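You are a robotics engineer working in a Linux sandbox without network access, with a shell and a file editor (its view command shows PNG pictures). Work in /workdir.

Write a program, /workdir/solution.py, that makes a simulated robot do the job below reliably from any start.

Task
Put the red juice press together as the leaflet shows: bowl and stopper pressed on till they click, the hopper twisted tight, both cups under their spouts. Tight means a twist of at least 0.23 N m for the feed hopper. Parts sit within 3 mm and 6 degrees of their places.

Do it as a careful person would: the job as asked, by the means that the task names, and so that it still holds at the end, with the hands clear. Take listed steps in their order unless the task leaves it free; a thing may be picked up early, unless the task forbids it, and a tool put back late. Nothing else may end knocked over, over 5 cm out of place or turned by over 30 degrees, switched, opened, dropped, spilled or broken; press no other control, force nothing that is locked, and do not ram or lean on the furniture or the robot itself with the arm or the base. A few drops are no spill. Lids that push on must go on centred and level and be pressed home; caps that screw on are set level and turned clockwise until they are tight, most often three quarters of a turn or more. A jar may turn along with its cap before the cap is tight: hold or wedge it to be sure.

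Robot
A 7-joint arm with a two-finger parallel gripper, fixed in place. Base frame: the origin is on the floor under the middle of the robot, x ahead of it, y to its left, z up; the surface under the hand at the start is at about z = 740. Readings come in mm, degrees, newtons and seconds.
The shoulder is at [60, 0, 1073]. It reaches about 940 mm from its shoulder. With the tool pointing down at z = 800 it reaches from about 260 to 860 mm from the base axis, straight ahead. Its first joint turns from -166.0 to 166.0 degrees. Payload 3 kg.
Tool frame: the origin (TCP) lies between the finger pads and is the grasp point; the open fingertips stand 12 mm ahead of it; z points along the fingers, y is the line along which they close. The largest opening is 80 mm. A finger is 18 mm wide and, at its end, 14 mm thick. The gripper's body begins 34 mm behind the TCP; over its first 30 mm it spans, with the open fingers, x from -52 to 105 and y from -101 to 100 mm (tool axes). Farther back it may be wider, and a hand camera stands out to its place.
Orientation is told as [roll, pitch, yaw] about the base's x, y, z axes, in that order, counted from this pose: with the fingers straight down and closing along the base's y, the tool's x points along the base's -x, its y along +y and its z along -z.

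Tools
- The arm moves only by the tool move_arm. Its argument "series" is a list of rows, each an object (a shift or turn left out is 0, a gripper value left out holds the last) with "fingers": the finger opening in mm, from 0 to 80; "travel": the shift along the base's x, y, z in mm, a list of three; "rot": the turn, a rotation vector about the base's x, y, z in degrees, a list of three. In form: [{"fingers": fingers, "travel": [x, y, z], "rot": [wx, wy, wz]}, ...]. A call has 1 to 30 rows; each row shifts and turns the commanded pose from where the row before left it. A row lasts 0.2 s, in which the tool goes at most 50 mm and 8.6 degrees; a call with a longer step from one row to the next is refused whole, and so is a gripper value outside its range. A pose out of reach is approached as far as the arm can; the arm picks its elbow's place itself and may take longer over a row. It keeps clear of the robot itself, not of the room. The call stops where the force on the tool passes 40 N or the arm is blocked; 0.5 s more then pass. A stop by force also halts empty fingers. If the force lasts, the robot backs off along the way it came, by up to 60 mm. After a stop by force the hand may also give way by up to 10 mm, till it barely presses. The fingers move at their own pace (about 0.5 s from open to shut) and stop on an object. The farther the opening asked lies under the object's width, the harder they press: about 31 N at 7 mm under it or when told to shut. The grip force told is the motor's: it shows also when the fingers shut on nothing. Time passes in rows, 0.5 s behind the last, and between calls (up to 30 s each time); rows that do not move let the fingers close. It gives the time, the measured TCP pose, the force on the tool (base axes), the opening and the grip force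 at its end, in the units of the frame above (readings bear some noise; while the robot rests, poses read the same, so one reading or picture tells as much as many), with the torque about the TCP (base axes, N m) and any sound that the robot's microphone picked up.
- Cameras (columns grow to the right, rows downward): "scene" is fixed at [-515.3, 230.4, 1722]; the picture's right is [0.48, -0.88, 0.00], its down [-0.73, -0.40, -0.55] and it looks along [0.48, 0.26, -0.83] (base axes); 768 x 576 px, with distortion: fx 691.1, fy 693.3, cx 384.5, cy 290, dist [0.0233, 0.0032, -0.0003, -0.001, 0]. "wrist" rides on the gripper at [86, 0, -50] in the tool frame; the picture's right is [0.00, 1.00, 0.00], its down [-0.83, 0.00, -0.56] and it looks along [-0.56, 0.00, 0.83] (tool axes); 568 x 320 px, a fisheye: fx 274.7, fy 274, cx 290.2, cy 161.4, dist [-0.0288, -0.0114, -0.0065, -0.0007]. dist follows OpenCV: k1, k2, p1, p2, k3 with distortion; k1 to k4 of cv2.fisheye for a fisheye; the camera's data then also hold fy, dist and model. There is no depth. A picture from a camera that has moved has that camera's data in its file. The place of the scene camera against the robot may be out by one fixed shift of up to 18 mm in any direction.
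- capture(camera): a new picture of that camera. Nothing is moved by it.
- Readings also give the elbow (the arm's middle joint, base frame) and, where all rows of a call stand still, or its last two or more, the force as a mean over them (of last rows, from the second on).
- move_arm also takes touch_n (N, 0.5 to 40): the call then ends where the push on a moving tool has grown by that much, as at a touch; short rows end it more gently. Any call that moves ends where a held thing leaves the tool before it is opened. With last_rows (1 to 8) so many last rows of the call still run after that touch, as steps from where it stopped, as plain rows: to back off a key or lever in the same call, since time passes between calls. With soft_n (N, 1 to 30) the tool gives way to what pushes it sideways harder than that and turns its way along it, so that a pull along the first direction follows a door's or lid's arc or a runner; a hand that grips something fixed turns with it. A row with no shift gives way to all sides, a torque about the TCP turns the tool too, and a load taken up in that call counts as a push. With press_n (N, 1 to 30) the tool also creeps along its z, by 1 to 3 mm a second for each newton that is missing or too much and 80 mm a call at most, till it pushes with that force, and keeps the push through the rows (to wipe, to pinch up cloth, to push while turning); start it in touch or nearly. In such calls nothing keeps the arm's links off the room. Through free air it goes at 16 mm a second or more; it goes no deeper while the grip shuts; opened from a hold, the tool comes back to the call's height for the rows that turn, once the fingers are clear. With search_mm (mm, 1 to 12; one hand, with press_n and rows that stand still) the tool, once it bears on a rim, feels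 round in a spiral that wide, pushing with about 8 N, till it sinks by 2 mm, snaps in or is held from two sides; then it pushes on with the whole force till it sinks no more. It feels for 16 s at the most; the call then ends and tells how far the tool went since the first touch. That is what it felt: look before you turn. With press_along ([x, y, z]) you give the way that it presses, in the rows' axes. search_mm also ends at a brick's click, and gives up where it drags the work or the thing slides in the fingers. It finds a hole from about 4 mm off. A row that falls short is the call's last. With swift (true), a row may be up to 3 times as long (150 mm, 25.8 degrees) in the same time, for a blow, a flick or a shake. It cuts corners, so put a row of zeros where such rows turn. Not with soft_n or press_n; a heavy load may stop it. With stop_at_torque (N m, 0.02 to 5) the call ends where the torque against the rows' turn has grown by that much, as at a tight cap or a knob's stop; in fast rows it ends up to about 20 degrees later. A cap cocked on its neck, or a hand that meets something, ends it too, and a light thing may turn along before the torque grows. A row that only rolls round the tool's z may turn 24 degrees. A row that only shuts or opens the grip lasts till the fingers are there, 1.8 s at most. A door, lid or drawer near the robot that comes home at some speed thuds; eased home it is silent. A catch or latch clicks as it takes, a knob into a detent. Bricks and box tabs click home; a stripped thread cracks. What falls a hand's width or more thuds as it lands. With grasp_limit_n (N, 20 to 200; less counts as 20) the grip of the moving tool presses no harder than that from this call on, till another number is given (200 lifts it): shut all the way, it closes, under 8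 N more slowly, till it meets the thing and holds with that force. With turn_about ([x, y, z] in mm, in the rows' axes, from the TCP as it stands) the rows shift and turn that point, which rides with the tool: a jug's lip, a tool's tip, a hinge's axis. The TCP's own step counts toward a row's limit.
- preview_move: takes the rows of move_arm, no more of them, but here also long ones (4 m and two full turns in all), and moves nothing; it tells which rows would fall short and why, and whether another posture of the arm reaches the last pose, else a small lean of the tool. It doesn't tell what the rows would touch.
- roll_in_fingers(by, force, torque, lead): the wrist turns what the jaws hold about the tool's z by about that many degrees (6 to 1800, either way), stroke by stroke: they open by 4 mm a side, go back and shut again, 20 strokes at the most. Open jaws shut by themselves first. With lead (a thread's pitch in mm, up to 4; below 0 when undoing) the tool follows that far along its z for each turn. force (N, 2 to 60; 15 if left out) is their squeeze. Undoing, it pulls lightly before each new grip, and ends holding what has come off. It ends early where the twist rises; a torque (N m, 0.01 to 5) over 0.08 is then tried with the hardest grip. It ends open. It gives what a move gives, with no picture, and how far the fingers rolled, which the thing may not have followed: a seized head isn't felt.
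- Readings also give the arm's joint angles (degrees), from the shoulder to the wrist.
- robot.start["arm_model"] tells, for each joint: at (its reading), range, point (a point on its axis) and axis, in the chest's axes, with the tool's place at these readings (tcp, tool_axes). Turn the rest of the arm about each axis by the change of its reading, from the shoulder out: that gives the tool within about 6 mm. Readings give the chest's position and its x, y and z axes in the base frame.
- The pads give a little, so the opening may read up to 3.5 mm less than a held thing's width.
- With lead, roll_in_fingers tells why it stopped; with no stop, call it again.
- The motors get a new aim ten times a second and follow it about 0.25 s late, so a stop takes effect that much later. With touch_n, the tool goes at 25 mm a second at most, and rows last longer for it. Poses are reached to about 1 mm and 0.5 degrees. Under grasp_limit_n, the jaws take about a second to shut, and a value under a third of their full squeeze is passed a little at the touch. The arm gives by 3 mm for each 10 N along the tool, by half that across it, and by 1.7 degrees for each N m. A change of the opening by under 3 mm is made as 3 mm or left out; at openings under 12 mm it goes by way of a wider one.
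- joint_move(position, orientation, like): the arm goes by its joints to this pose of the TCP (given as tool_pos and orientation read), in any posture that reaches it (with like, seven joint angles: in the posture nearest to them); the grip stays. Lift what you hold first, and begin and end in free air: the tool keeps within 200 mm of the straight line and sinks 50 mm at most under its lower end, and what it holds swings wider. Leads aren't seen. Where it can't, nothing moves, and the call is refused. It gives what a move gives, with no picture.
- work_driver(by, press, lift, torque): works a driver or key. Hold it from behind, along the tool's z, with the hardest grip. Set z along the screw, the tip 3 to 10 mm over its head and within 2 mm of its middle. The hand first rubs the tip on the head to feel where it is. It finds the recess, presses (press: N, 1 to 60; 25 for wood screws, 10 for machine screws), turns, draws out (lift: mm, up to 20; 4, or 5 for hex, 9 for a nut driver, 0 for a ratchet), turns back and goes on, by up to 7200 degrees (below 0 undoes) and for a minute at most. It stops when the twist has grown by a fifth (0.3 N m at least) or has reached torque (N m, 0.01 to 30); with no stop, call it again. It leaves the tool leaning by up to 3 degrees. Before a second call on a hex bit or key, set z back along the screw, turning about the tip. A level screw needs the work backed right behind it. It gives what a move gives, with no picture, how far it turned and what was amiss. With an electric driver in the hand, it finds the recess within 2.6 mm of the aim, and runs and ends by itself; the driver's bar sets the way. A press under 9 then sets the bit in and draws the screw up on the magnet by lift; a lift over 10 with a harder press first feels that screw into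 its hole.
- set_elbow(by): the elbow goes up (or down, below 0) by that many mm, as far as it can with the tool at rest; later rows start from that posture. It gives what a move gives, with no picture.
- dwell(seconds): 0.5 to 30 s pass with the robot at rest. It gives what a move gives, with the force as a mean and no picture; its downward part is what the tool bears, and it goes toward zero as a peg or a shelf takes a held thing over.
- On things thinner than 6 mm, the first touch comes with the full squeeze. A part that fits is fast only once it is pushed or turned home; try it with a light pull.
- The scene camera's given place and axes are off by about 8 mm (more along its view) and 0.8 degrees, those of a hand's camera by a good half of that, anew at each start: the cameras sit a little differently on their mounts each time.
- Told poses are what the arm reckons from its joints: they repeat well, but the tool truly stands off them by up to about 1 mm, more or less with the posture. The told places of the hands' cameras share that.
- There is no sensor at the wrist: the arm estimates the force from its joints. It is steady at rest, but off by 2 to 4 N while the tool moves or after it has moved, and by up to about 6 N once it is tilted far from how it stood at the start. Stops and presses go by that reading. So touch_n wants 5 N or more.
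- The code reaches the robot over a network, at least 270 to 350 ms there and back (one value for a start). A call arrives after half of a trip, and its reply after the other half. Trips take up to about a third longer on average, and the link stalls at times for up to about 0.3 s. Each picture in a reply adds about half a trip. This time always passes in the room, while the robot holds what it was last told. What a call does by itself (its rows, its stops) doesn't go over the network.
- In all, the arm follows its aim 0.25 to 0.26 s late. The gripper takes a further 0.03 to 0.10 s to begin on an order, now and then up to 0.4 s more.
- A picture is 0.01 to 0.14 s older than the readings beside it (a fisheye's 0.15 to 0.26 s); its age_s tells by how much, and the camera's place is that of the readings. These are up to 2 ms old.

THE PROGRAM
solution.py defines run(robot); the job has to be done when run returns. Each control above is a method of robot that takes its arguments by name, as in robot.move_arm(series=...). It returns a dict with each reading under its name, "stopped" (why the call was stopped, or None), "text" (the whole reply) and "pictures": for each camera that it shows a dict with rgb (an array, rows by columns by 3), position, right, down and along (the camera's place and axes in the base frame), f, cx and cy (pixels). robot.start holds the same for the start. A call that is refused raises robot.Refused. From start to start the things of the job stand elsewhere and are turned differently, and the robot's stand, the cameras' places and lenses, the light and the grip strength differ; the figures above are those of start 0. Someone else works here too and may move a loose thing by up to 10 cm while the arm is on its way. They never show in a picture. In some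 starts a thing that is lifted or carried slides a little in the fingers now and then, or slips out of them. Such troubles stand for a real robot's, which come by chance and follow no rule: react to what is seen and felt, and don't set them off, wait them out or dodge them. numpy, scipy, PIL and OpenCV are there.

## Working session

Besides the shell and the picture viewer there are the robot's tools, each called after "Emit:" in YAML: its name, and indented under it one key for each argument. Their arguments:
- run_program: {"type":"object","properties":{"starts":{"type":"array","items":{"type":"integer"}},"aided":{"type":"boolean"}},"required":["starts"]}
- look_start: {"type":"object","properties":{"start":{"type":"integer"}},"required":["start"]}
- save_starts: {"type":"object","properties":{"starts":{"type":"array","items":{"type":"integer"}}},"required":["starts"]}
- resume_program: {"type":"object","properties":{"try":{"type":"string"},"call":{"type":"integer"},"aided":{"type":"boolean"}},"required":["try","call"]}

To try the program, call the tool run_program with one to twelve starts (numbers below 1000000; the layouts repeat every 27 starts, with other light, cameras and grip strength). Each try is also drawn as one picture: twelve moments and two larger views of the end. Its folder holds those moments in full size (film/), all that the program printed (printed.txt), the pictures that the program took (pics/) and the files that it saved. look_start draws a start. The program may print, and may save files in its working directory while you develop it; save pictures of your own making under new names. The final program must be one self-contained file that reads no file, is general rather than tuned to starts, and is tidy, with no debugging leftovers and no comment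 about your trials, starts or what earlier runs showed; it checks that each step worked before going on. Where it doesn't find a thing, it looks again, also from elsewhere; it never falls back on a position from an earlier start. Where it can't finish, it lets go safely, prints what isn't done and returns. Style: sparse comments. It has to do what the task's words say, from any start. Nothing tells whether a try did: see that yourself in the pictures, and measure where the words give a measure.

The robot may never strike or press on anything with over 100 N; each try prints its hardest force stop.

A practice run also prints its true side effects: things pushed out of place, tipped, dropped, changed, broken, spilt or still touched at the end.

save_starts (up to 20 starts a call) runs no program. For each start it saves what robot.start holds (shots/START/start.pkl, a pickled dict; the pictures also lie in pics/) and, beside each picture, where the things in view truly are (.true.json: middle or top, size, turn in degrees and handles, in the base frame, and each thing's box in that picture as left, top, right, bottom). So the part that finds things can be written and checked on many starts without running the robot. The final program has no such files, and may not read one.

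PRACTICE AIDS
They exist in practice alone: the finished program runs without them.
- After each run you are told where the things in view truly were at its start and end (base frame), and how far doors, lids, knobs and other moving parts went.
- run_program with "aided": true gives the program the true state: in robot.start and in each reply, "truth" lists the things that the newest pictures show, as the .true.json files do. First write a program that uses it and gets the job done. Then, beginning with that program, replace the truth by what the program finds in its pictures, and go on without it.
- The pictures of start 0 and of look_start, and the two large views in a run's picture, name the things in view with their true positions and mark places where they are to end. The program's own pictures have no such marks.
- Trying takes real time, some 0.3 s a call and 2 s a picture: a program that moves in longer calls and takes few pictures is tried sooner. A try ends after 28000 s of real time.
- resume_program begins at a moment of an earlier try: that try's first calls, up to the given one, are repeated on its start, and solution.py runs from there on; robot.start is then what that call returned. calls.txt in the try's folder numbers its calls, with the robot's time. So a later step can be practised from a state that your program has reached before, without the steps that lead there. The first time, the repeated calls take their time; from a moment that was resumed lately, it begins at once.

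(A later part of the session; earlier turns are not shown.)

```bash
cd /workdir && cat src/6_parts.py src/7_bench.py
```

```text
# ---------------------------------------------------------------- the parts

class Grip:
    """A place on a part for the pads, which meet it so far ahead of the TCP. Inner grips spread the fingers."""

    def __init__(self, height, width, cost=0.0, radius=0.0, ahead=0.0, inner=False):
        self.height, self.width, self.cost, self.radius, self.ahead, self.inner = height, width, cost, radius, ahead, inner
        self.loose = width - 22 if inner else min(80, width + 20)
        self.tight = min(80, width + 9) if inner else 0

    def grasp(self, lean):
        return backed(pose((0, self.radius, self.height), tool_axes(0, lean)), self.ahead)

    def suits(self, shape, lean):
        T = self.grasp(lean)
        coming = min(shape.distance(carry(backed(T, by), hand_skin(self.loose, 3))).min() for by in (0, 8, 16, 28))
        holding = shape.distance(carry(T, hand_skin(self.width + (-9 if self.inner else 7), 3))).min()
        return coming > 2 and holding > 0 and (abs(lean) <= 25 or not self.inner)


class Part:
    """The seat is its place on the motor; it comes into that from so far above. Rests are the tilts that it can lie at."""

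    def __init__(self, name, shape, seat=(0, 0, 0), entry=0, grips=(), rests=(), plain=None):
        self.name, self.shape, self.seat, self.entry, self.grips, self.rests = name, shape, pose(seat), entry, grips, rests
        self.plain, self.is_keyed = plain or shape, shape is BOWL
        self.rim = {BOWL: 2, STRAINER: 4, AUGER: 17, STOPPER: 5}.get(shape, entry)
        self.pose, self.home, self.lost_at, self.seated, self.failed_grasps = None, None, None, False, []
        self.clicks = shape in (BOWL, STOPPER)
        self.is_fast = not self.clicks and shape is not HOPPER

    @property
    def middle(self):
        return carry(self.pose, self.shape.middle)

    @property
    def top(self):
        return carry(self.pose, 2 * self.shape.middle)

    @cached_property
    def holds(self):
        leans = np.r_[-170:-50:10, -50:50:5, 50:181:10]
        return [(grip, lean) for grip in self.grips for lean in leans if grip.suits(self.plain, lean)]


def wall_grips(height, radius, thickness, cost, ahead=3):
    return [Grip(height, thickness, cost, side * radius, ahead) for side in (-1, 1)]


def leaflet_steps():
    cup = [Grip(49, 55.6), Grip(57, 56.2, 0.7), Grip(64, 56.4, 1.5), Grip(36, 54.6, 1), Grip(10, 52.6, 4)]
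    bowl = [Grip(74, 75.8, ahead=6, inner=True), Grip(75, 75.8, 1, ahead=7, inner=True), *wall_grips(75, 53.9, 3.2, 8)]
    cage = [Grip(62, 65.9, ahead=5, inner=True), *wall_grips(63, 48.6, 4.7, 8), *wall_grips(3, 48.6, 4.7, 10)]
    strainer = [Grip(69, 51, ahead=3.5, inner=True), *wall_grips(69, 42.1, 6.2, 8), Grip(12, 69, 10, ahead=4)]
    return [
        Part('juice cup', JUICE_CUP, (*GREEN_RING, 12), 7, cup, (88, 180)),
        Part('pulp cup', PULP_CUP, (*GREY_RING, 12), 7, cup, (88, 180)),
        Part('bowl', BOWL, (0, 0, 98), 30, bowl, (90, 180), PLAIN_BOWL),
        Part('wiper cage', CAGE, (0, 0, 103), 77, cage, (90, 180)),
        Part('strainer', STRAINER, (0, 0, 103), 77, strainer, (79, 180)),
        Part('auger', AUGER, (0, 0, 111), 69, [Grip(66, 13.5, ahead=4), Grip(67, 13.5, 1, ahead=6), Grip(22, 55, 6, ahead=4)], (70, 90, 116), PLAIN_AUGER),
        Part('hopper', HOPPER, (0, 0, 172), 10, [Grip(54, 48.3), Grip(70, 55, 6, ahead=3)], (118,)),
        Part('pusher', PUSHER, (0, 0, 188), 58, [Grip(73, 26.8, ahead=4), Grip(74, 26.8, 1, ahead=6), Grip(30, 38.6, 5), Grip(8, 38.6, 6)], (80, 130, 180)),
        Part('stopper', STOPPER, (*SOCKET, 117), 8, [Grip(19, 17.6, ahead=3.5), Grip(19, 17.6, 3, ahead=6), Grip(12.5, 17.6, 6, ahead=10.5)], (90, 180))]


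# ---------------------------------------------------------------- what stands where

def alike(stances, stance):
    return [tilt == stance[0] and abs(wrap(towards - stance[1])) < 50 for tilt, towards in stances]


class Bench:
    def __init__(self, kinematics):
        self.kinematics, self.area = kinematics, None
        self.motor, self.leaflet, self.parts = Part('motor', MOTOR), Part('leaflet', LEAFLET), leaflet_steps()
        self.bowl, self.hopper, self.pusher = (next(p for p in self.parts if p.shape is shape) for shape in (BOWL, HOPPER, PUSHER))

    def things(self, but=None):
        return [thing for thing in (self.motor, self.leaflet, *self.parts) if thing.pose is not None and thing is not but]

    def seat(self, part):
        return self.motor.pose @ part.seat

    def is_on_press(self, part):
        return part.pose is not None and apart(part.middle[:2], self.seat(part)[:2, 3]) < 25

    def shift_motor(self, T):
        for part in self.parts:
            if self.is_on_press(part):
                part.pose = T @ inverse(self.motor.pose) @ part.pose
        self.motor.pose = T

    def fence(self, points):
        """The hand keeps over the area between the shoulder and these points, as walls may stand beyond it."""
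        self.area = ConvexHull(np.vstack([points, self.kinematics.shoulder])[:, :2]).equations

    def outside(self, points):
        return (points[..., :2] @ self.area[:, :2].T + self.area[:, 2]).max(-1)

    def clearance(self, points, but=None, most=40):
        """For each set of points, how near it comes to any thing."""
        nearest = np.full(points.shape[:-1], most, np.float32)
        low, high = points.min(-2), points.max(-2)
        for thing in self.things(but):
            middle, size = thing.middle, thing.shape.size + most
            for i in np.flatnonzero(apart(np.clip(middle, low, high), middle) < size):
                near = apart(points[i], middle) < size
                distance = thing.shape.distance(carry(inverse(thing.pose), points[i, near]))
                nearest[i, near] = np.minimum(nearest[i, near], distance)
        return nearest.min(-1)

    def arm_room(self, joints, but=None):
        return self.clearance(self.kinematics.links(joints), but, FOREARM_RADIUS + 50) - FOREARM_RADIUS

    def judge(self, tools, body, but=None, floor=BOARD, room=2.5, rise=0):
        """The cost of each tool pose; infinite if it is out of reach, also when raised, or the body has no room."""
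        cost, lean = np.full(len(tools), np.inf), between(tools[:, :3, 2], -UP)
        good = np.flatnonzero((lean < 52) & (tools[:, 2, 3] + (tools[:, 2, :3] @ body.T).min(1) > floor + 1))
        if len(good):
            raised = tools[good] + np.outer([0, 0, rise, 0], [0, 0, 0, 1])
            joints, spare = self.kinematics.solve(np.vstack([tools[good], raised]))
            spare = spare.reshape(2, -1).min(0)
            good, joints, spare = (a[spare > 0] for a in (good, joints[:len(good)], spare))
        if len(good):
            points = carry(np.float32(tools[good]), body)
            clear, beside = self.clearance(points, but, room + 14), self.arm_room(joints, but)
            cost[good] = np.where((clear > room) & (beside > 15),
                                  (lean[good] / 15) ** 2 + (room + 14 - clear) / 4 + (50 - beside) / 10 + np.maximum(12 - spare, 0) / 4
                                  + np.maximum(self.outside(points[:, ::7]).max(1) - 60, 0) / 12, np.inf)
        return cost

    def viewpoints(self, point, count, distance, body, subject=None, aside=0.0):
        """Tool poses from which the camera sees the point from different sides."""
        bearing, tools, costs = heading(point - self.kinematics.shoulder), [], []
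        for yaw, lean, further in product(range(-90, 200, 30), (-14, 0, 14), (0, 60, 140)):
            R = tool_axes(bearing + yaw, lean)
            sight = R @ unit(CAMERA[:3, 2] + [0, aside, 0])
            tools.append(pose(point - (distance + further) * sight - R @ CAMERA[:3, 3], R))
            costs.append(further / 35)
        tools = np.array(tools)
        eyes = carry(tools, CAMERA[None, :3, 3])
        sights = eyes[:, 0] - point
        costs = costs + self.judge(tools, body, floor=850, room=25) + np.where(self.outside(carry(tools, body[::7])).max(1) > 90, np.inf, 0)
        if subject:
            target = subject.middle + subject.shape.middle / 2
            costs += 7 * (self.clearance(target + (eyes - target) * np.linspace(0.1, 1, 40)[:, None], subject) < 4)
        chosen = []
        while len(chosen) < count and np.isfinite(costs).any():
            chosen.append(costs.argmin())
            costs += 8 * np.exp(-(between(sights, sights[chosen[-1]]) / 35) ** 2)
            costs[chosen[-1]] = np.inf
        return [tools[i] for i in sorted(chosen)]

    def detect(self, part, views, centre, reach, any_way_up=True, ruled_out=()):
        """The best match for the part within reach of the centre, as a score and a pose."""
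        shape, shifts = part.plain, grid(80, 8)
        stances = [(0, 0)] + [(tilt, h) for tilt in part.rests * any_way_up for h in range(0, 360, 20 if tilt < 180 else 360)]
        tiles = grid(reach + 70, 160) + [*centre[:2], 745]
        tiles = tiles[apart(tiles[:, :2], self.kinematics.shoulder[:2]) < 1020]
        if not len(tiles):
            return 0.0, None
        places = (tiles[:, None] + shifts).reshape(-1, 3)
        scores = np.array([np.concatenate([scan(shape, shifted(shape.resting(*stance), tile), shifts, views, 3) for tile in tiles])
                           for stance in stances])
        scores[:, apart(places[:, :2], centre[:2]) > reach] = 0
        for place in ruled_out:
            scores[:, apart(places[:, :2], place[:2]) < 30] = 0
        found, least = [], max(0.55 * scores.max(), 0.04)
        for attempt in range(5):
            which, where = np.unravel_index((scores if attempt else scores[0]).argmax(), scores.shape)
            if scores[which, where] < (least if attempt else 0.04):
                continue
            scores[np.ix_(alike(stances, stances[which]), apart(places, places[where]) < 30)] = 0
            found.append(self.settle(part, views, places[where], *stances[which]))
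        score, T = max(found, key=lambda entry: entry[0], default=(0.0, None))
        if score and any_way_up:
            place = np.r_[carry(T, shape.middle)[:2], 745]
            scores = np.array([scan(shape, shifted(shape.resting(*stance), place), grid(12, 2) + UP * z, views, 2).max()
                               for stance in stances for z in (-4, 3)]).reshape(-1, 2).max(1)
            scores += [tilt % 180 == 0 for tilt, _ in stances]
            for _ in range(4):
                stance = stances[scores.argmax()]
                scores[alike(stances, stance)] = 0
                found.append(self.settle(part, views, place, *stance))
        return max(found, key=lambda entry: entry[0], default=(0.0, None))

    def has_room(self, part, T):
        points = carry(T, np.vstack([part.plain.middle, part.plain.skin[::5]]))
        for thing in self.things(part):
            if thing is not self.leaflet and apart(points[0, :2], thing.middle[:2]) < 0.55 * thing.shape.size:
                return False
        behind = self.leaflet.pose is not None and (np.abs(carry(inverse(self.leaflet.pose), points[0])[:2] - [0, 80]) < [220, 170]).all()
        return not behind and points[:, 2].min() > TABLE - 6

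    def settle(self, part, views, place, tilt, towards):
        """The score and the exact pose of a part that lies about so."""
        shape = part.plain
        if tilt % 180:
            stances = [(tilt + more, towards + by, z) for more, by, z in product((-7, 0, 7), (-10, 0, 10), (TABLE, BOARD))]
        else:
            stances = [(tilt, 0, TABLE), (tilt, 0, BOARD)]
            stances += [(tilt + more, h, TABLE) for more in (8, 17) if more > shape.least_tilt for h in range(0, 360, 45)]
        _, T = best_match(shape, [shifted(shape.resting(t, h), [*place[:2], z]) for t, h, z in stances], grid(12, 3), views, 2)
        T, quality = self.refine(part, self.spin(part, T, views), nearest_views(views, place, 6))
        # The head of an upturned stopper alone passes for an upright one.
        weight = 2.9 if shape is STOPPER and T[2, 2] < -0.9 else 2
        return weight * quality * match(part.shape, T, views) * self.has_room(part, T), T

    @staticmethod
    def spin(part, T, views):
        """Finds the turn round its own axis of a part that is not round."""
        if part.shape.is_round:
            return T
        return best_match(part.shape, [T @ pose(axes=rz(yaw)) for yaw in range(0, 360, 10)], grid(3, 3), views, 2)[1]

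    def detect_on_press(self, part, views):
        """The score and the pose of the part in its seat or, if that matches clearly better, cocked or caught above it."""
        seat, middle = self.seat(part), pose(part.plain.middle)
        cocked = [seat @ middle @ pose(axes=turn(polar(tilt, towards))) @ inverse(middle)
                  for tilt, towards in [(0, 0), *product((10, 22), range(0, 360, 45))]]
        shifts = np.vstack([grid(12, 3) + UP * z for z in range(3, part.entry + 16, 3)])
        found = []
        for T, play, weight in ((seat, 1, 1), (best_match(part.plain, cocked, shifts, views, 2)[1], 3, 0.7)):
            T, quality = fit(part.shape, self.spin(part, T, views), views, [play] * 5 + [0 if part.shape.is_round else 5], (4, 3))
            found.append((2 * weight * quality * match(part.shape, T, views), T))
            debug('on press', part, T, quality, found[-1][0])
        return max(found, key=lambda entry: entry[0])

    def is_seated(self, part, T):
        off = inverse(self.seat(part)) @ T
        shift = carry(off, part.shape.middle) - part.shape.middle
        return (np.hypot(*shift[:2]) < 3 and abs(shift[2]) < (5.5 if part.shape is HOPPER else 3.5) and between(off[:3, 2], UP) < 5
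                and not (part.is_keyed and abs(heading(off[:3, 0])) > 4))

    @staticmethod
    def refine(part, T, views, reaches=(6, 3)):
        """Fits a loose part; one that is nearly level is taken to stand flat on the table or a board."""
        shape, twist = part.shape, 0 if part.shape.is_round else 5
        T, quality = fit(shape, T, views, [3, 3, 3, 4, 4, twist], reaches, frame=T[:3, :3])
        up = UP * np.sign(T[2, 2])
        if between(T[:3, 2], up) < shape.least_tilt:
            axes, middle = turn(swing(T[:3, 2], up)) @ T[:3, :3], carry(T, shape.middle)
            level = TABLE if middle[2] - shape.middle[2] < (TABLE + BOARD) / 2 - 1 else BOARD
            if abs(middle[2] - shape.middle[2] - level) < 6:
                middle[2] = level + shape.middle[2]
            return fit(shape, pose(middle - axes @ shape.middle, axes), views, [3, 3, 0.3, 0, 0, twist], (3, 3))
        return T, quality

    def plan(self, part, goals, rise, steepest=180):
        """A grip, the tool's pose on the part and one of the goals, such that it can be taken and put there."""
        holds = [(grip, lean, yaw) for grip, lean in part.holds if abs(lean) <= steepest for yaw in range(0, 360, 15)]
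        grasps = np.array([pose(axes=rz(yaw)) @ grip.grasp(lean) for grip, lean, yaw in holds])
        costs = np.array([grip.cost + (min(abs(lean), 45) / 20) ** 2 for grip, lean, _ in holds])
        tools = part.pose @ grasps
        for tool in part.failed_grasps:
            costs += 6 * (np.linalg.norm(turn_of(tools[:, :3, :3] @ tool[:3, :3].T), axis=1) < 25)
        for grip in part.grips:
            these = np.array([hold[0] is grip for hold in holds])
            costs[these] += self.judge(tools[these], hand_skin(grip.loose), part, carry(part.pose, part.shape.skin)[:, 2].min(), rise=120)
        order = [i for i in np.argsort(costs) if np.isfinite(costs[i])]
        if not part.is_keyed:
            order = list({holds[i][:2]: i for i in reversed(order)}.values())
            order.sort(key=costs.__getitem__)
        best, batch = (np.inf, None), 240 // max(len(goals), 1)
        for first in range(0, len(order) * bool(goals), batch):
            some = order[first:first + batch]
            if costs[some[0]] + min(extra for _, extra in goals) + 1 > best[0]:
                break
            for grip in {holds[i][0] for i in some}:
                pairs = [(i, goal, extra) for i in some if holds[i][0] is grip for goal, extra in goals]
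                totals = self.judge_places(part, grip, np.array([goal @ grasps[i] for i, goal, _ in pairs]), rise)
                totals += [costs[i] + extra for i, _, extra in pairs]
                i, goal, _ = pairs[totals.argmin()]
                best = min(best, (totals.min(), (grip, grasps[i], goal)), key=lambda entry: entry[0])
        return best[1]

    def judge_places(self, part, grip, tools, rise):
        tools = tools + np.outer([0, 0, 7 if part.shape is CAGE else 1, 0], [0, 0, 0, 1])
        return self.judge(tools, hand_skin(grip.loose), part, TABLE, rise=rise)

    def seat_goals(self, part):
        return [(self.seat(part) @ pose(axes=rz(yaw)), 0.0) for yaw in range(0, 360, 360 if part.is_keyed else 15)]

    def seats_in_reach(self, motor):
        """Whether the hand gets at the seats beside the axis, in their turn, with the motor standing so."""
        trial = copy(self)
        trial.motor, trial.parts = copy(self.motor), []
        trial.motor.pose = motor
        for part in self.parts:
            if part.seat[:2, 3].any():
                grip = part.grips[0]
                grasps = [grip.grasp(lean) for hold, lean in part.holds if hold is grip and abs(lean) <= 35]
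                tools = np.array([goal @ grasp for goal, _ in trial.seat_goals(part) for grasp in grasps])
                if not np.isfinite(trial.judge_places(part, grip, tools, part.entry + 40)).any():
                    return False
            trial.parts.append(copy(part))
            trial.parts[-1].pose = trial.seat(part)
        return True

    def free_places(self, part):
        """A few places on the table with room for the part, and their costs."""
        homes = np.array([p.home for p in self.parts if p.home is not None])[:, :2]
        edges = ConvexHull(np.vstack([homes, self.motor.middle[:2]])).equations
        places = grid(700, 35)[:, :2] + self.motor.pose[:2, 3]
        places = np.vstack([homes, places[(places @ edges[:, :2].T + edges[:, 2]).max(1) < -45]])
        room = self.clearance(np.insert(places, 2, BOARD + 20, 1)[:, None], part, 160) - part.shape.size
        costs = np.where(room > 10, np.maximum(90 - room, 0) / 20 + apart(places[:, None], homes).min(1) / 40
                         + ((apart(places, self.kinematics.shoulder[:2]) - 580) / 130) ** 2, np.inf)
        for _ in range(4):
            if np.isfinite(costs).any():
                best = costs.argmin()
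                yield np.r_[places[best], BOARD], costs[best]
                costs[apart(places, places[best]) < 80] = np.inf

    def rest_goals(self, part, tilt, short=0):
        """Poses on the table at that tilt, or so far short of it; a lying part should lie handy for being set up."""
        spots = [(pose(place, rz(h)), cost) for place, cost in self.free_places(part) for h in range(0, 360, 30)]
        onward = np.full(len(spots), 30.0 if tilt else 0.0)
        for grip, lean in part.holds:
            if tilt and spots and 40 <= lean <= 50 and not grip.inner:
                lying = [part.shape.resting(tilt, 0, yaw) @ grip.grasp(lean) for yaw in (0, 180)]
                costs = self.judge(np.array([spot @ tool for spot, _ in spots for tool in lying]), hand_skin(grip.loose), part, TABLE + 6, 10, 120)
                onward = np.minimum(onward, costs.reshape(-1, 2).min(1))
        return [(spot @ part.shape.resting(tilt + short, 0), cost + more) for (spot, cost), more in zip(spots, onward)]

    def plan_aside(self, part):
        """A plan for putting the part down, upright or as near to that as the hand can turn it in one go."""
        tilt = between(part.pose[:3, 2], UP)
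        rests = [(0, 0), (0, 11)] + [(rest, short) for rest in part.rests for short in (0, 12, 24) if rest + short < min(tilt + 15, 180)]
        return next(filter(None, (self.plan(part, self.rest_goals(part, *rest), 60) for rest in rests)), None)
```

```bash
cd /workdir && sed -n 1,300p src/8_job.py
```

```text
# ---------------------------------------------------------------- the job

class Job:
    def __init__(self, robot):
        self.robot, self.arm, self.mount = robot, Arm(robot), np.zeros(6)
        self.bench = Bench(self.arm.kinematics)
        self.held, self.grip, self.in_hand, self.as_seen, self.twists = None, None, None, None, 0

    # ------------------------------------------------------------ moving

    def body(self):
        """The hand and what it holds, as points in tool axes."""
        hand = hand_skin(round(self.arm.reply['opening']))
        return np.vstack([hand, np.float32(carry(self.in_hand, self.held.shape.skin))]) if self.held else hand

    def routes(self, goal):
        """Ways over everything, the lowest first: straight up, then round the shoulder to above the goal."""
        start, body, rises = self.arm.aim, self.body(), (0, 25, 55, 90, 130, 180, 240, 310)

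        def is_clear(poses):
            points = carry(np.float32(poses), body)
            return (points[..., 2].min() > 850 and self.bench.clearance(points, self.held, 25).min() > 20
                    and self.bench.arm_room(self.arm.kinematics.solve(np.array(poses))[0], self.held).min() > 25)

        ups, downs = ([shifted(T, UP * rise) for rise in rises if is_clear([shifted(T, UP * rise)])] for T in (start, goal))
        for up, down in sorted(product(ups, downs), key=lambda ends: ends[0][2, 3] + ends[1][2, 3]):
            if is_clear(self.arm.arc(up, down, 4)):
                yield [up, *self.arm.arc(up, down)]

    def way_to(self, goal, beyond=()):
        return next((way for way in islice(self.routes(goal), 3) if self.arm.can_follow([*way, goal, *beyond])), None)

    def follow(self, way, goal):
        arm, speed = self.arm, 25 if self.held else 40
        if apart(way[0][:3, 3], arm.aim[:3, 3]) > 1 and arm.move(way[0], speed=speed) or arm.move(*way[1:], speed=speed):
            raise Trouble('the arm was stopped on its way')
        arm.raise_elbow()
        arm.sync(arm.tool)
        if way[-1][2, 3] - goal[2, 3] > 1 or not arm.is_at(goal, 3):
            if arm.move(goal, speed=10, touch_n=8):
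                raise Trouble('something is in the way')
            arm.sync(arm.tool)
        if not arm.is_at(goal, 4):
            raise Trouble('the arm fell short')

    def travel(self, goal, beyond=()):
        """Goes to a pose in free air, in a posture from which the poses beyond are in reach."""
        way = self.way_to(goal, beyond)
        if way is None:
            self.change_posture(goal)
            way = self.way_to(goal, beyond)
        if way is None:
            raise Trouble('the arm finds no way there')
        self.follow(way, goal)

    def best_tool(self, tools, opening, subject):
        costs = self.bench.judge(np.array(tools), hand_skin(opening), subject, rise=40)
        if not np.isfinite(costs).any():
            raise Trouble('the hand has no room')
        return tools[costs.argmin()]

    def change_posture(self, goal):
        arm = self.arm

        def high(T):
            place = arm.kinematics.shoulder + polar(np.clip(arm.distance(T[:3, 3]), 430, 600), arm.bearing(T[:3, 3]))
            return pose([*place[:2], 1130], T[:3, :3])

        arm.move(shifted(arm.aim, UP * np.clip(1090 - arm.aim[2, 3], 0, 300)))
        arm.move(high(arm.aim))
        if not arm.change_posture(high(goal), arm.kinematics.solve(high(goal)[None])[0][0]):
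            arm.change_posture(high(goal))

    # ------------------------------------------------------------ looking

    def picture(self):
        return View(self.arm.capture('wrist'), self.mount, self.arm.tool, self.arm.reply['opening'])

    def look_at(self, point, count, distance, subject=None):
        tools = self.bench.viewpoints(point, count, distance, self.body(), subject, 0.6 if self.held else 0.0)
        views = []
        for tool in tools if self.arm.reply['joint angles'][6] > -45 else tools[::-1]:
            way = self.way_to(tool)
            if way is None:
                continue
            self.follow(way, tool)
            views.append(self.picture())
            if self.held:
                views[-1].mask(carry(views[-1].tool @ self.in_hand, self.held.shape.skin))
        if len(views) < min(2, len(tools)):
            for tool in tools[:2]:
                self.travel(tool)
                views.append(self.picture())
        return views

    def search_motor(self, views, near, reach):
        poses = [pose([*near[:2], TABLE], rz(yaw)) for yaw in range(0, 360, 10)]
        _, T = best_match(MOTOR, poses, grid(reach, 8), views, 4)
        return fit(MOTOR, T, views, [10, 10, 2, 0, 0, 6], (16, 8))

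    def find_motor(self):
        arm, bench = self.arm, self.bench
        for swerve in (0, 35, -70, 35):
            if swerve:
                self.travel(turned(arm.aim, swerve, arm.kinematics.shoulder))
            for spot in red_spots(arm.capture('scene'), 795)[:2]:
                bearing = arm.bearing(spot)
                bench.fence([spot + polar(260, bearing + side) for side in (-100, 100)])
                views = self.look_at(spot, 3, 330)
                T, quality = self.search_motor(views, spot, 130)
                debug('motor', T, quality, match(MOTOR, T, views))
                if quality > 0.3:
                    bench.motor.pose = T
                    return views
        raise Trouble('the motor was not found')

    def find_leaflet(self, views):
        place = self.bench.motor.pose[:3, 3]
        bearing = self.arm.bearing(place)
        poses = [pose(tile + place + polar(250, bearing), rz(bearing + yaw)) for tile in grid(400, 180) for yaw in range(-150, -29, 6)]
        score, T = best_match(LEAFLET, poses, grid(90, 12), views, 5)
        debug('leaflet', T, score)
        if score > 0.06:
            self.bench.leaflet.pose = fit(LEAFLET, T, views, [15, 15, 1, 0, 0, 5], (16, 8))[0]

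    def sweep(self):
        """Pictures of the table to either side of the motor."""
        place = self.bench.motor.pose[:3, 3]
        bearing = self.arm.bearing(place)
        return [view for side in (-98, 98) for view in self.look_at(place + polar(300, bearing + side, 40), 3, 360)]

    def survey(self):
        """Finds everything, and how the camera sits on its mount."""
        bench = self.bench
        views = self.find_motor()
        place = bench.motor.pose[:3, 3]
        bearing = self.arm.bearing(place)
        bench.fence([place + polar(radius, bearing + side) for radius, side in ((300, -100), (170, -30), (170, 30), (300, 100))])
        views += self.sweep()
        self.find_leaflet(views)
        views += self.look_at(place + UP * 55, 5, 240)
        bench.motor.pose, quality = fit(MOTOR, bench.motor.pose, views, [8, 8, 1.2, 0, 0, 4, 4, 4, 5, 0.6, 0.6, 0.6], (12, 8, 5, 3, 3))
        debug('calibrated', bench.motor.pose, quality, self.mount)
        for view in views:
            view.mask_fingers()
        for part in sorted(bench.parts, key=lambda part: part.shape in (PULP_CUP, PUSHER, CAGE)):
            score, T = bench.detect(part, views, place, 720, False)
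            if score > 0.08:
                part.pose, part.home = T, carry(T, part.shape.middle)
            debug('survey', part, T, score)
        homes = [part.home for part in bench.parts if part.home is not None]
        bench.fence(homes + [place + polar(110, angle) for angle in range(0, 360, 45)])

    def locate(self, part):
        """Finds a part exactly, on the table or on the press; gives the pictures that show it."""
        bench, ruled_out = self.bench, []
        if bench.is_on_press(part):
            views = self.examine(part)
            if part.pose is not None:
                return views
        for _ in range(6):
            if part.pose is None:
                self.search(part, ruled_out)
            expected = part.middle
            views = self.look_at(expected, 3, 150 if part.shape is STOPPER else 210, part)
            score, T = bench.detect(part, views, expected, 135)
            debug('locate', part, T, score)
            part.pose = T if score > 0.1 else None
            if part.pose is None:
                ruled_out.append(expected)
                part.lost_at = None if len(ruled_out) > 1 else expected
            elif apart(part.middle, expected) < 30:
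                self.check_neighbours(part, views)
                return views
        raise Trouble('it was not found')

    def examine(self, part):
        """Looks for the part on the press, and whether it is properly in its seat."""
        bench = self.bench
        views = self.check_motor(3, part)
        score, T = bench.detect_on_press(part, views)
        part.seated = score > 0.03 and bench.is_seated(part, T) and (part.is_fast or not part.clicks)
        part.pose = bench.seat(part) if part.seated else T if score > 0.03 else None
        part.lost_at = bench.seat(part)[:3, 3]
        debug('verify', part, T, score, part.seated)
        return views

    def search(self, part, ruled_out):
        bench = self.bench
        for centre, reach in [(part.lost_at, 260)] * (part.lost_at is not None) + [(bench.motor.middle, 760)]:
            if reach < 300:
                views = self.look_at(np.r_[centre[:2], 770], 4, 330)
            else:
                views = self.sweep() + self.look_at(centre, 4, 330)
            score, part.pose = bench.detect(part, views, centre, reach, ruled_out=ruled_out)
            debug('search', part, part.pose, score)
            if score > 0.07:
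                return
        part.pose = None
        raise Trouble('it was not found')

    def check_neighbours(self, part, views):
        for other in self.bench.parts:
            if other is part or other.seated or other.pose is None or apart(other.middle, part.middle) > 300:
                continue
            score = match(other.shape, other.pose, views)
            if score < 0.15:
                better, T = self.bench.detect(other, views, other.middle, 125, False)
                if better > max(0.12, 1.5 * score):
                    other.pose = T
                    debug('neighbour', other, T, better, score)

    def check_motor(self, count=3, subject=None):
        """Looks at the press and follows it if it has moved."""
        bench = self.bench
        for _ in range(3):
            point = bench.motor.pose[:3, 3] + UP * 80
            views = self.look_at((point + subject.middle) / 2 if subject else point, count, 240, subject)
            T, quality = fit(MOTOR, bench.motor.pose, views, [2, 2, 0.3, 0, 0, 1], (6, 3, 3))
            debug('check motor', T, quality)
            if quality > 0.35:
                bench.shift_motor(T)
                return views
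            T, quality = self.search_motor(views, bench.motor.pose[:3, 3], 130)
            if quality > 0.3:
                bench.shift_motor(T)
        raise Trouble('the motor is not where it was')

    def inspect(self):
        """Measures how the part has slid or swung in the fingers since it was last seen there."""
        view, part = self.picture(), self.held
        tool = view.tool
        self.arm.sync(tool)
        placing = part.shape, tool @ self.as_seen, [view]
        hinge = carry(tool, UP * self.grip.ahead), rz(heading(tool[:3, 1]) - 90)
        T, quality = fit(*placing, [0.3, 0.15, 0.2, 0.1, 3 if part.shape is AUGER else 0.2, 0.3], (3, 3), *hinge)
        slid, better = fit(*placing, [0.3, 0.3, 4, 0.5, 0.5 if part.shape is STOPPER else 4, 1], (24, 10, 4, 3), *hinge)
        seen = inverse(tool) @ (slid if better > max(0.25, 1.2 * quality + 0.02) else T)
        self.in_hand, self.as_seen = seen @ inverse(self.as_seen) @ self.in_hand, seen
        debug('inspect', part, tool @ self.in_hand, quality, better, (slid - placing[1])[:3, 3])
        view.mask(carry(tool @ seen, part.shape.skin))
        return view

    # ------------------------------------------------------------ handling

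    def pick(self, part, grip, grasp, views):
        arm = self.arm
        arm.fingers(grip.loose)
        self.travel(backed(part.pose @ grasp, 45), [part.pose @ grasp])
        view = self.picture()
        debug('aim', (view.tool - arm.aim)[:3, 3], (arm.tool - arm.aim)[:3, 3])
        arm.sync(view.tool)
        T, quality = fit(part.shape, part.pose, [view], [3, 3, 0.5, 0, 0, 0], (8, 3))
        debug('before grasp', part, T, quality, match(part.shape, T, [view]), T[:3, 3] - part.pose[:3, 3])
        if quality < 0.25 or apart(T[:3, 3], part.pose[:3, 3]) > 4:
            raise Trouble('it has moved')
        part.pose, _ = self.bench.refine(part, part.pose, views + [view], (3,))
        debug('grasp', part, part.pose)
        tool = part.pose @ grasp
        arm.move(backed(tool, 38), speed=5)
        blocked = arm.touch(tool[:3, 3], 5) and not arm.is_at(tool, 2.5)
        if not blocked:
            arm.fingers(grip.tight)
        debug('gripped', arm.reply['opening'], arm.force)
        if blocked or abs(arm.reply['opening'] - grip.width) > 3.5:
            arm.fingers(grip.loose)
            arm.move(backed(arm.aim, 45), speed=15)
            raise Trouble('the grasp did not take')
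        self.held, self.grip, self.in_hand, arm.held_width = part, grip, inverse(grasp), arm.reply['opening']
        part.seated = False
        if part.shape is HOPPER:
            self.twists = 0
        view = self.picture()
        T, quality = fit(part.shape, view.tool @ self.in_hand, [view], [1, 0.5, 1, 0, 0, 0], (6, 3), frame=tool[:3, :3])
        self.as_seen = inverse(view.tool) @ T
        debug('as seen', part, T, quality, (self.as_seen - self.in_hand)[:3, 3])
        if arm.move(shifted(arm.aim, UP * 25), speed=8):
            raise Trouble('it is caught')

    def let_go(self):
        arm, part = self.arm, self.held
        part.pose, self.held, arm.held_width = arm.tool @ self.in_hand, None, None
        arm.fingers(self.grip.loose)
        arm.sync(arm.tool)
        arm.move(backed(arm.aim, 45), speed=12)

    def height_over(self, goal):
        return (self.arm.tool @ self.in_hand)[2, 3] - goal[2, 3]

    def bring(self, goal, height):
        """Holds the part that high over the goal; gives the picture taken there."""
        self.travel(shifted(goal, UP * height) @ inverse(self.in_hand), [goal @ inverse(self.in_hand)])
        return self.inspect()

    def square_up(self, goal, height):
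        tool = goal @ inverse(self.in_hand)
        if not np.isfinite(self.bench.judge_places(self.held, self.grip, shifted(tool, UP * 4)[None], 0)[0]):
            raise Trouble('it has slid too far in the fingers')
```

```bash
cd /workdir && sed -n 300,600p src/8_job.py; cat dev/t24.py; cat dev/harness.py; cat dev/build.sh
```

```text
            raise Trouble('it has slid too far in the fingers')
        self.arm.move(shifted(tool, UP * height), speed=10)

    def lower(self, goal, force=6, least=-12):
        """Lowers the part till it touches, or to the least height; tells how high it is then over the goal."""
        self.arm.touch(self.arm.aim[:3, 3] - UP * ((self.arm.aim @ self.in_hand - goal)[2, 3] - least), 3, force)
        debug('lowered', self.height_over(goal), self.arm.force, bool(self.arm.reply['stopped']))
        return self.height_over(goal)

    def set_down(self, goal):
        self.bring(goal, 30)
        self.square_up(goal, 25)
        self.lower(goal)
        self.let_go()

    def feel_in(self, goal):
        """Lowers the part to its seat; where it meets a rim, it is lifted and tried a little to the side."""
        arm, part, middle = self.arm, self.held, self.arm.aim
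        # The hopper is let go just above its thread, which would otherwise jerk the bowl out of its catch.
        least = 5.8 if part.shape is HOPPER else -12
        allowed = {BOWL: 4.5, CAGE: 9, AUGER: 19, HOPPER: 7, PUSHER: 8, STOPPER: 3}.get(part.shape, 2.8)
        allowed += 1.2 * (part.seat[2, 3] > 100 and not self.bowl_is_fast)
        height = self.lower(goal, 6, least)
        if height > allowed and arm.reply['stopped']:
            height = self.lower(goal, 10, least)
        for radius, angle in product((1.3, 2.6), (0, 180, 60, 240, 120, 300)):
            if height <= allowed or height < part.rim - 3 or (part.shape is STOPPER and arm.popped):
                break
            up = shifted(arm.aim, UP * 5)
            arm.move(up, pose([*(middle[:3, 3] + polar(radius, angle))[:2], up[2, 3]], middle[:3, :3]), speed=5)
            height = self.lower(goal, 9 if part.shape is STOPPER else 6, least)
        return height <= allowed

    def turn_onto_shaft(self, goal):
        arm = self.arm
        sense = 1 if arm.reply['joint angles'][6] > -45 else -1
        for angle in (24, 24, 24, -12, 12, -24, -24):
            height = self.height_over(goal)
            if height > 1.8:
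                arm.twist(angle * sense * (1 if height > 10 else -0.4), (arm.aim @ self.in_hand)[:3, 3], 8, 0.3)
        arm.ease_off()
        debug('auger', self.height_over(goal))
        return self.height_over(goal) < 2.8

    def insert(self, part, goal):
        """Brings the part in the hand to its seat, presses it till it clicks if it has a catch, and lets go of it."""
        arm, bench = self.arm, self.bench
        offset = inverse(bench.motor.pose) @ goal
        for _ in range(2):
            view = self.bring(goal, part.entry + 25)
            T, quality = fit(MOTOR, bench.motor.pose, [view], [2, 2, 0.3, 0, 0, 1], (6, 3))
            debug('motor', T, quality, T[:3, 3] - bench.motor.pose[:3, 3])
            if quality < 0.25 or apart(T[:3, 3], bench.motor.pose[:3, 3]) > 3:
                self.check_motor()
                goal = bench.motor.pose @ offset
                self.bring(goal, part.entry + 25)
            self.square_up(goal, part.entry + 15)
            snaps = arm.snaps
            arm.popped &= part.shape is not BOWL
            if self.feel_in(goal) and (part.shape is not AUGER or self.turn_onto_shaft(goal)):
                if part.clicks:
                    if arm.snaps == snaps and not arm.popped:
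                        arm.press(33)
                    part.is_fast = arm.snaps > snaps
                debug('inserted', part, arm.tool @ self.in_hand, self.height_over(goal))
                return self.let_go()
            arm.move(shifted(arm.aim, UP * (part.entry + 15 - self.height_over(goal))), speed=8)
            if part.shape is STOPPER and arm.popped:
                break
        raise Trouble('it does not go in')

    # ------------------------------------------------------------ making things fast

    @property
    def bowl_is_fast(self):
        return self.bench.bowl.is_fast and not self.arm.popped

    def push_hopper(self):
        """Presses on the hopper's mouth with the fingertips; tells whether the bowl's catch took."""
        arm, hopper, snaps = self.arm, self.bench.hopper, self.arm.snaps
        tool = self.best_tool([backed(pose(hopper.top + UP * 3, tool_axes(yaw, lean)), 12 + 9 * np.tan(np.radians(abs(lean))))
                               for yaw in range(0, 360, 15) for lean in (-20, -10, 0, 10, 20)], 44, hopper)
        arm.fingers(44)
        self.travel(shifted(tool, UP * 25), [tool])
        if arm.touch(tool[:3, 3] - UP * 10, 3) and arm.snaps == snaps:
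            arm.press(33)
        arm.move(shifted(tool, UP * 25), speed=10)
        return arm.snaps > snaps

    @contextmanager
    def holding_hopper(self, angle):
        """Grips the hopper's tube so that it can be turned by that angle; gives its axis."""
        arm, hopper = self.arm, self.bench.hopper
        axis = hopper.pose[:3, 3]
        yaws = arm.bearing(axis) + 40 - angle / 2 + np.array([0] if abs(angle) > 100 else [0, -40, 40, -80, 80])
        tool = self.best_tool([pose(axis + UP * 55, tool_axes(yaw, lean)) for yaw in yaws for lean in range(-45, 46, 9)], 80, hopper)
        arm.fingers(80)
        self.travel(backed(tool, 50), [turned(tool, share * angle, axis) for share in (0, 0.5, 1)])
        view = self.picture()
        arm.sync(view.tool)
        T, quality = fit(HOPPER, hopper.pose, [view], [1, 1, 2, 0, 0, 0], (6, 3))
        debug('hopper', hopper, T, quality)
        if quality < 0.3 or apart(T[:2, 3], axis[:2]) > 3:
            hopper.seated = False
            raise Trouble('the hopper is not on the bowl')
        correction = (T[:3, 3] - axis) * [0.6, 0.6, 0]
        arm.move(backed(shifted(tool, correction), 45))
        if arm.touch(tool[:3, 3] + correction, 5):
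            arm.move(backed(tool, 50), speed=12)
            raise Trouble('the fingers do not go round the hopper')
        # Fingers that shut at full speed knock the bowl out of its catch.
        for opening in (56, 52, 49, 46, 0):
            arm.fingers(opening)
        debug('gripped', arm.reply['opening'], arm.force, arm.reply['torque'])
        try:
            yield axis + correction
        finally:
            arm.ease_off()
            arm.fingers(80)
            arm.sync(arm.tool)
            arm.move(backed(arm.aim, 50), speed=12)

    def bowl_error(self):
        """The angle by which the bowl has to be turned for its spouts to stand over the cups."""
        views, seat = self.check_motor(4), self.bench.seat(self.bench.bowl)
        _, T = best_match(BOWL, [seat @ pose(axes=rz(yaw)) for yaw in range(-180, 180, 4)], np.zeros((1, 3)), views, 2)
        T, _ = fit(BOWL, T, views, [0.5, 0.5, 1, 0, 0, 4], (4, 3))
        debug('bowl', self.bench.bowl, T)
        return wrap(heading(seat[:3, 0]) - heading(T[:3, 0]))

    def secure_bowl(self):
        """Turns a bowl whose catch is open straight by its hopper, lifts it to cock the catch and presses it home."""
        arm, bench = self.arm, self.bench
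        if bench.pusher.seated:
            self.put_aside(bench.pusher, self.examine(bench.pusher))
        angle = self.bowl_error()
        with self.holding_hopper(angle) as axis:
            arm.move(shifted(arm.aim, UP * 9), speed=3)
            if abs(angle) > 1.5:
                arm.move(*[turned(arm.aim, share * angle, axis) for share in np.linspace(0, 1, int(abs(angle) / 4) + 2)[1:]])
            arm.touch(arm.aim[:3, 3] - UP * 10, 1.5, 9)
        arm.popped = False
        bench.bowl.is_fast = self.push_hopper()

    def creep_tight(self, axis, torque):
        """Turns the hopper slowly onto its stop, which is only believed when it is met twice."""
        arm, stopped_at = self.arm, None
        for _ in range(7):
            if arm.twist(-12, axis, 7, torque, 0.4):
                if stopped_at is not None and arm.is_at(stopped_at, 3):
                    return True
                stopped_at = arm.tool
            if arm.popped:
                break
        return False

    def tighten(self):
        """Screws the hopper down; a loose bowl turns along, so it is only tried for tightness against a fast one."""
        hopper = self.bench.hopper
        with self.holding_hopper(-160) as axis:
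            if not self.twists:
                self.arm.twist(-78, axis, 7, 0.5)
            if self.bowl_is_fast:
                hopper.is_fast = self.creep_tight(axis, max(0.34 - 0.02 * self.twists, 0.28))
        self.twists += 1

    # ------------------------------------------------------------ the steps

    def draw_motor_near(self):
        """Drags the motor by its shaft till all its seats are in reach."""
        arm, bench, motor = self.arm, self.bench, self.bench.motor
        place = motor.pose[:3, 3]
        shifts = (polar(-length, arm.bearing(place) + side) for length in range(40, 161, 20) for side in (0, -25, 25))
        shift = next((by for by in shifts if bench.clearance(carry(motor.pose, MOTOR.skin)[None] + by, motor)[0] > 10
                      and bench.seats_in_reach(shifted(motor.pose, by - 20 * unit(by)))), None)
        if shift is None:
            raise Trouble('there is no room to draw it nearer')
        tool = self.best_tool([pose(place + UP * 116, tool_axes(arm.bearing(place), lean)) for lean in (0, 10, 20)], 35, motor)
        arm.fingers(35)
        self.travel(backed(tool, 40), [tool, shifted(tool, shift)])
        if not arm.touch(tool[:3, 3], 5):
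            arm.fingers(0)
            if arm.reply['opening'] > 8:
                arm.move(shifted(tool, shift), speed=2)
                bench.shift_motor(shifted(motor.pose, (arm.tool - tool)[:3, 3] * [1, 1, 0]))
            arm.fingers(35)
        arm.move(backed(arm.aim, 50), speed=12)
        motor.pose, _ = self.search_motor(self.look_at(motor.middle, 3, 260), motor.pose[:3, 3], 24)
        self.check_motor(4)

    def take(self, part, plan, views):
        grip, grasp, goal = plan
        debug('plan', grip.height, grip.radius, between(grasp[:3, 2], -UP), part.pose @ grasp, goal @ grasp)
        part.failed_grasps.append(part.pose @ grasp)
        self.pick(part, grip, grasp, views)
        part.failed_grasps.pop()
        return goal

    def put_aside(self, part, views):
        plan = self.bench.plan_aside(part)
        if plan is None:
            raise Trouble('the hand cannot take it where it is')
        self.set_down(self.take(part, plan, views))

    def fit_part(self, part):
        """A part that cannot go straight to its seat is put down in a better way first."""
        views = self.locate(part)
        if part.seated:
            return
        plan = self.bench.plan(part, self.bench.seat_goals(part), part.entry + 40, 35)
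        if plan is None:
            return self.put_aside(part, views)
        self.insert(part, self.take(part, plan, views))
        self.examine(part)

    def empty_hand(self):
        arm, bench, part = self.arm, self.bench, self.held
        if arm.held_width is None:
            place = (arm.tool @ self.in_hand)[:3, 3]
            part.pose = bench.seat(part) if apart(place[:2], bench.seat(part)[:2, 3]) < 70 else None
            part.lost_at, self.held = place, None
            arm.fingers(self.grip.loose)
            arm.note(self.robot.dwell(seconds=2))
            return
        for tilt in (0, *part.rests):
            goals = np.array([goal for goal, _ in bench.rest_goals(part, tilt)]).reshape(-1, 4, 4)
            costs = bench.judge_places(part, self.grip, goals @ inverse(self.in_hand), 60)
            if np.isfinite(costs).any():
                self.set_down(goals[costs.argmin()])
                self.check_motor()
                return
        raise Trouble('there is no place to put it down')

    def is_done(self, part):
        return part.seated and (self.bowl_is_fast if part.shape is BOWL else part.is_fast)

    def next_step(self):
        """What to do next, and to which part. A catch that opens under the inner parts is closed again by way of the hopper."""
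        bench = self.bench
        if self.held:
            return self.held, self.empty_hand
        if bench.hopper.seated and self.twists and not self.bowl_is_fast:
            return bench.bowl, self.secure_bowl
        if not any(part.seated for part in bench.parts) and not bench.seats_in_reach(bench.motor.pose):
            return bench.motor, self.draw_motor_near
        for part in bench.parts:
            if not part.seated:
                return part, lambda: self.fit_part(part)
            if part is bench.hopper and not part.is_fast:
                return part, self.tighten
        return None, None

    def assemble(self):
        self.survey()
        tries = Counter()
        while True:
            part, step = self.next_step()
            if part is None or tries[part] > (20 if self.held else 16):
                return
            tries[part] += 1
            try:
                step()
            except (Trouble, self.robot.Refused) as trouble:
                print(f'{part.name}: {trouble}')

    def withdraw(self):
        """Leaves the hand empty and clear of everything."""
        arm = self.arm
        arm.held_width = None
        if self.held:
            self.lower(pose(UP * TABLE), least=0)
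            self.let_go()
        if arm.aim[2, 3] < 1050:
            arm.move(shifted(arm.aim, UP * (1050 - arm.aim[2, 3])), speed=15)


def run(robot):
    job = Job(robot)
    for stage in (job.assemble, job.withdraw):
        try:
            stage()
        except (Trouble, robot.Refused) as trouble:
            print(trouble)
    left = [part.name for part in job.bench.parts if not job.is_done(part)]
    print('Not done: ' + ', '.join(left) if left else 'The juice press is assembled.')
exec(open('/workdir/dev/lib.py').read())
rng=np.random.default_rng(int(sys.argv[1])); names=sys.argv[2].split(','); shared=None
for run in sys.argv[3:]:
    L=Log(run)
    for k,name in enumerate(p.name for p in leaflet_steps()):
        if name not in names: continue
        es=[e for e in L.events if e[1][:2]==['locate',name]]
        if not es: continue
        for rest in leaflet_steps()[k].rests:
            b=L.bench(es[0][0]-1); part=b.parts[k]; shared=shared or {}
            part.__dict__.update(shared.setdefault(name,dict(holds=part.holds,grips=part.grips)))
            c=carry(es[0][1][2],part.shape.middle); h=rng.uniform(0,360); part.pose=shifted(part.shape.resting(rest,h),[*c[:2],BOARD]); out=[]; t=time.time()
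            for step in range(5):
                if b.plan(part,b.seat_goals(part),part.entry+40,35): out.append('DIRECT'); break
                pl=b.plan_aside(part)
                if not pl: out.append('STUCK'); break
                g,gr,goal=pl; tl=between(goal[:3,2],UP); r=min((0,*part.rests),key=lambda r:abs(r-tl)); out.append(f'{tl:.0f}(g{g.height:.0f},{between((part.pose@gr)[:3,2],-UP):.0f}>{between((goal@gr)[:3,2],-UP):.0f})')
                part.pose=shifted(part.shape.resting(r,heading(goal[:3,2])),[*carry(goal,part.shape.middle)[:2],BOARD])
            print(run,name,rest,'r',round(float(apart(c[:2],b.kinematics.shoulder[:2]))),'h',round(wrap(h-heading(c))),*out,f'{time.time()-t:.0f}s',flush=True)


# ================= development harness (not part of the final program)
import pickle as _pk, time as _tm
_TN={'juice cup':'juice cup','pulp cup':'pulp cup','bowl':'juicing bowl','wiper cage':'wiper cage','strainer':'strainer basket','auger':'auger','hopper':'feed hopper','pusher':'pusher','stopper':'spout stopper','motor':'juicer motor'}
_S={'truth':{},'log':[],'job':None,'t0':_tm.process_time(),'n':0,'events':[]}
_F=open('debug.txt','w'); _print=print
def print(*a): _print(*a); _print(*a,file=_F,flush=True)
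def _dbg(*a): _print(*a,file=_F,flush=True)
def _fmt(a,part):
    if isinstance(a,Part): return a.name
    if isinstance(a,np.ndarray) and a.shape==(4,4):
        s=f'<{a[:3,3].round(1)} {turn_of(a[:3,:3]).round(1) if a[2,2]>0 else np.r_[yaw_and_swing(a[:3,:3])[0],yaw_and_swing(a[:3,:3])[1][:2]].round(1)}'
        t=_S['truth'].get(_TN[part.name]) if part is not None and part.name in _TN else None
        if t and a[2,3]>500:
            off={'motor':[0,-27,64],'bowl':[0,-11,41]}.get(part.name,part.shape.middle)
            s+=f" err{(carry(a,np.array(off,float))-t['centre']).round(1)} tilt {between(a[:3,2],UP):.0f}/{t['tilt']}"+(f" yaw {wrap(heading(a[:3,0])-t['yaw']):.1f}" if part.name in('motor','bowl') else '')
        return s+'>'
    if isinstance(a,np.ndarray): return str(a.round(2))
    if isinstance(a,(float,np.floating)): return f'{a:.2f}'
    return str(a)
def debug(*args):
    job=_S['job']; part=next((a for a in args if isinstance(a,Part)),job.bench.motor if args[0] in('motor','calibrated','check motor') else None)
    _S['events'].append((len(_S['log']),[a.name if isinstance(a,Part) else a.copy() if isinstance(a,np.ndarray) else a for a in args],None if job.in_hand is None else job.in_hand.copy(),[(t.pose,t.home,t.seated) for t in (job.bench.motor,job.bench.leaflet,*job.bench.parts)],job.bench.area))
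    _dbg(f"  [{_S['n']} p{len(_S['log'])} {job.arm.reply['time']:.0f}s c{_tm.process_time()-_S['t0']:.0f}]",*[_fmt(a,part) for a in args])
def _watch(r):
    job=_S['job']
    if job is None or not job.held or 'tool_pos' not in r or not r.get('truth'): _S['rel']=None if job is None or not job.held else _S.get('rel'); return
    t=next((t for t in r['truth'] if t['name']==_TN[job.held.name]),None)
    if t is None: return
    R=Rotation.from_euler('xyz',r['orientation'],degrees=True).as_matrix()@FINGERS_DOWN; rel=(np.array(t['centre'])-r['tool_pos'])@R
    if _S.get('rel') is not None and apart(rel,_S['rel'])>2.5: _dbg('    SLIDE',job.held.name,_S['n'],(rel-_S['rel']).round(1),'tilt',t['tilt'],'z',t['centre'][2]); _S['rel']=rel
    if _S.get('rel') is None: _S['rel']=rel
class _Spy:
    def __init__(s,robot): s._r=robot; s.start=robot.start; s.Refused=robot.Refused
    def __getattr__(s,name):
        f=getattr(s._r,name)
        def call(**kw):
            _S['n']+=1; r=f(**kw)
            if isinstance(r,dict):
                for t in r.get('truth',[]) or []: _S['truth'][t['name']]=t
                _watch(r)
                if name=='capture':
                    a=_S['job'].arm; c=r['pictures'][kw['camera']]
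                    _S['log'].append((kw['camera'],dict(c,rgb=cv2.imencode('.png',c['rgb'])[1]),r.get('truth',[]),a.tool,a.reply['opening']))
                if 'joint angles' in r and _S['job'] is not None:
                    j=np.array(r['joint angles']); K=_S['job'].arm.kinematics; room=_S['job'].bench.arm_room(j[None],_S['job'].held)[0]
                    if room<5 or j[5]<3: _dbg('    POSTURE',j,'room',round(float(room)),_S['n'])
                if r.get('heard'): _dbg('    HEARD',r['heard'],_S['n'])
                if r.get('stopped') and 'as much as' not in r['stopped']: _dbg('    STOP',r['stopped'][:90],_S['n'])
                if name=="set_elbow": _dbg("    ELBOW",r["joint angles"],_S["n"])
                if name=="joint_move": _dbg('    joint_move',r['joint angles'])
                if name=='preview_move' and 'would fall short' in r: _dbg('    short:',str(r['would fall short'])[:150])
            return r
        return call
_run,_init=run,Job.__init__
def _init2(self,robot): _init(self,robot); _S['job']=self
Job.__init__=_init2
def run(robot):
    np.set_printoptions(suppress=True,linewidth=200)
    try: _run(_Spy(robot))
    finally: _pk.dump((_S['log'],_S['events'],_S['job'].mount,{k:v for k,v in robot.start.items() if k!='pictures'}),open('log2.pkl','wb'))
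cd /workdir; cat src/*.py dev/harness.py $1 > solution.py; python -m pyflakes solution.py 2>/dev/null; python -c "import ast;ast.parse(open('solution.py').read())"
```

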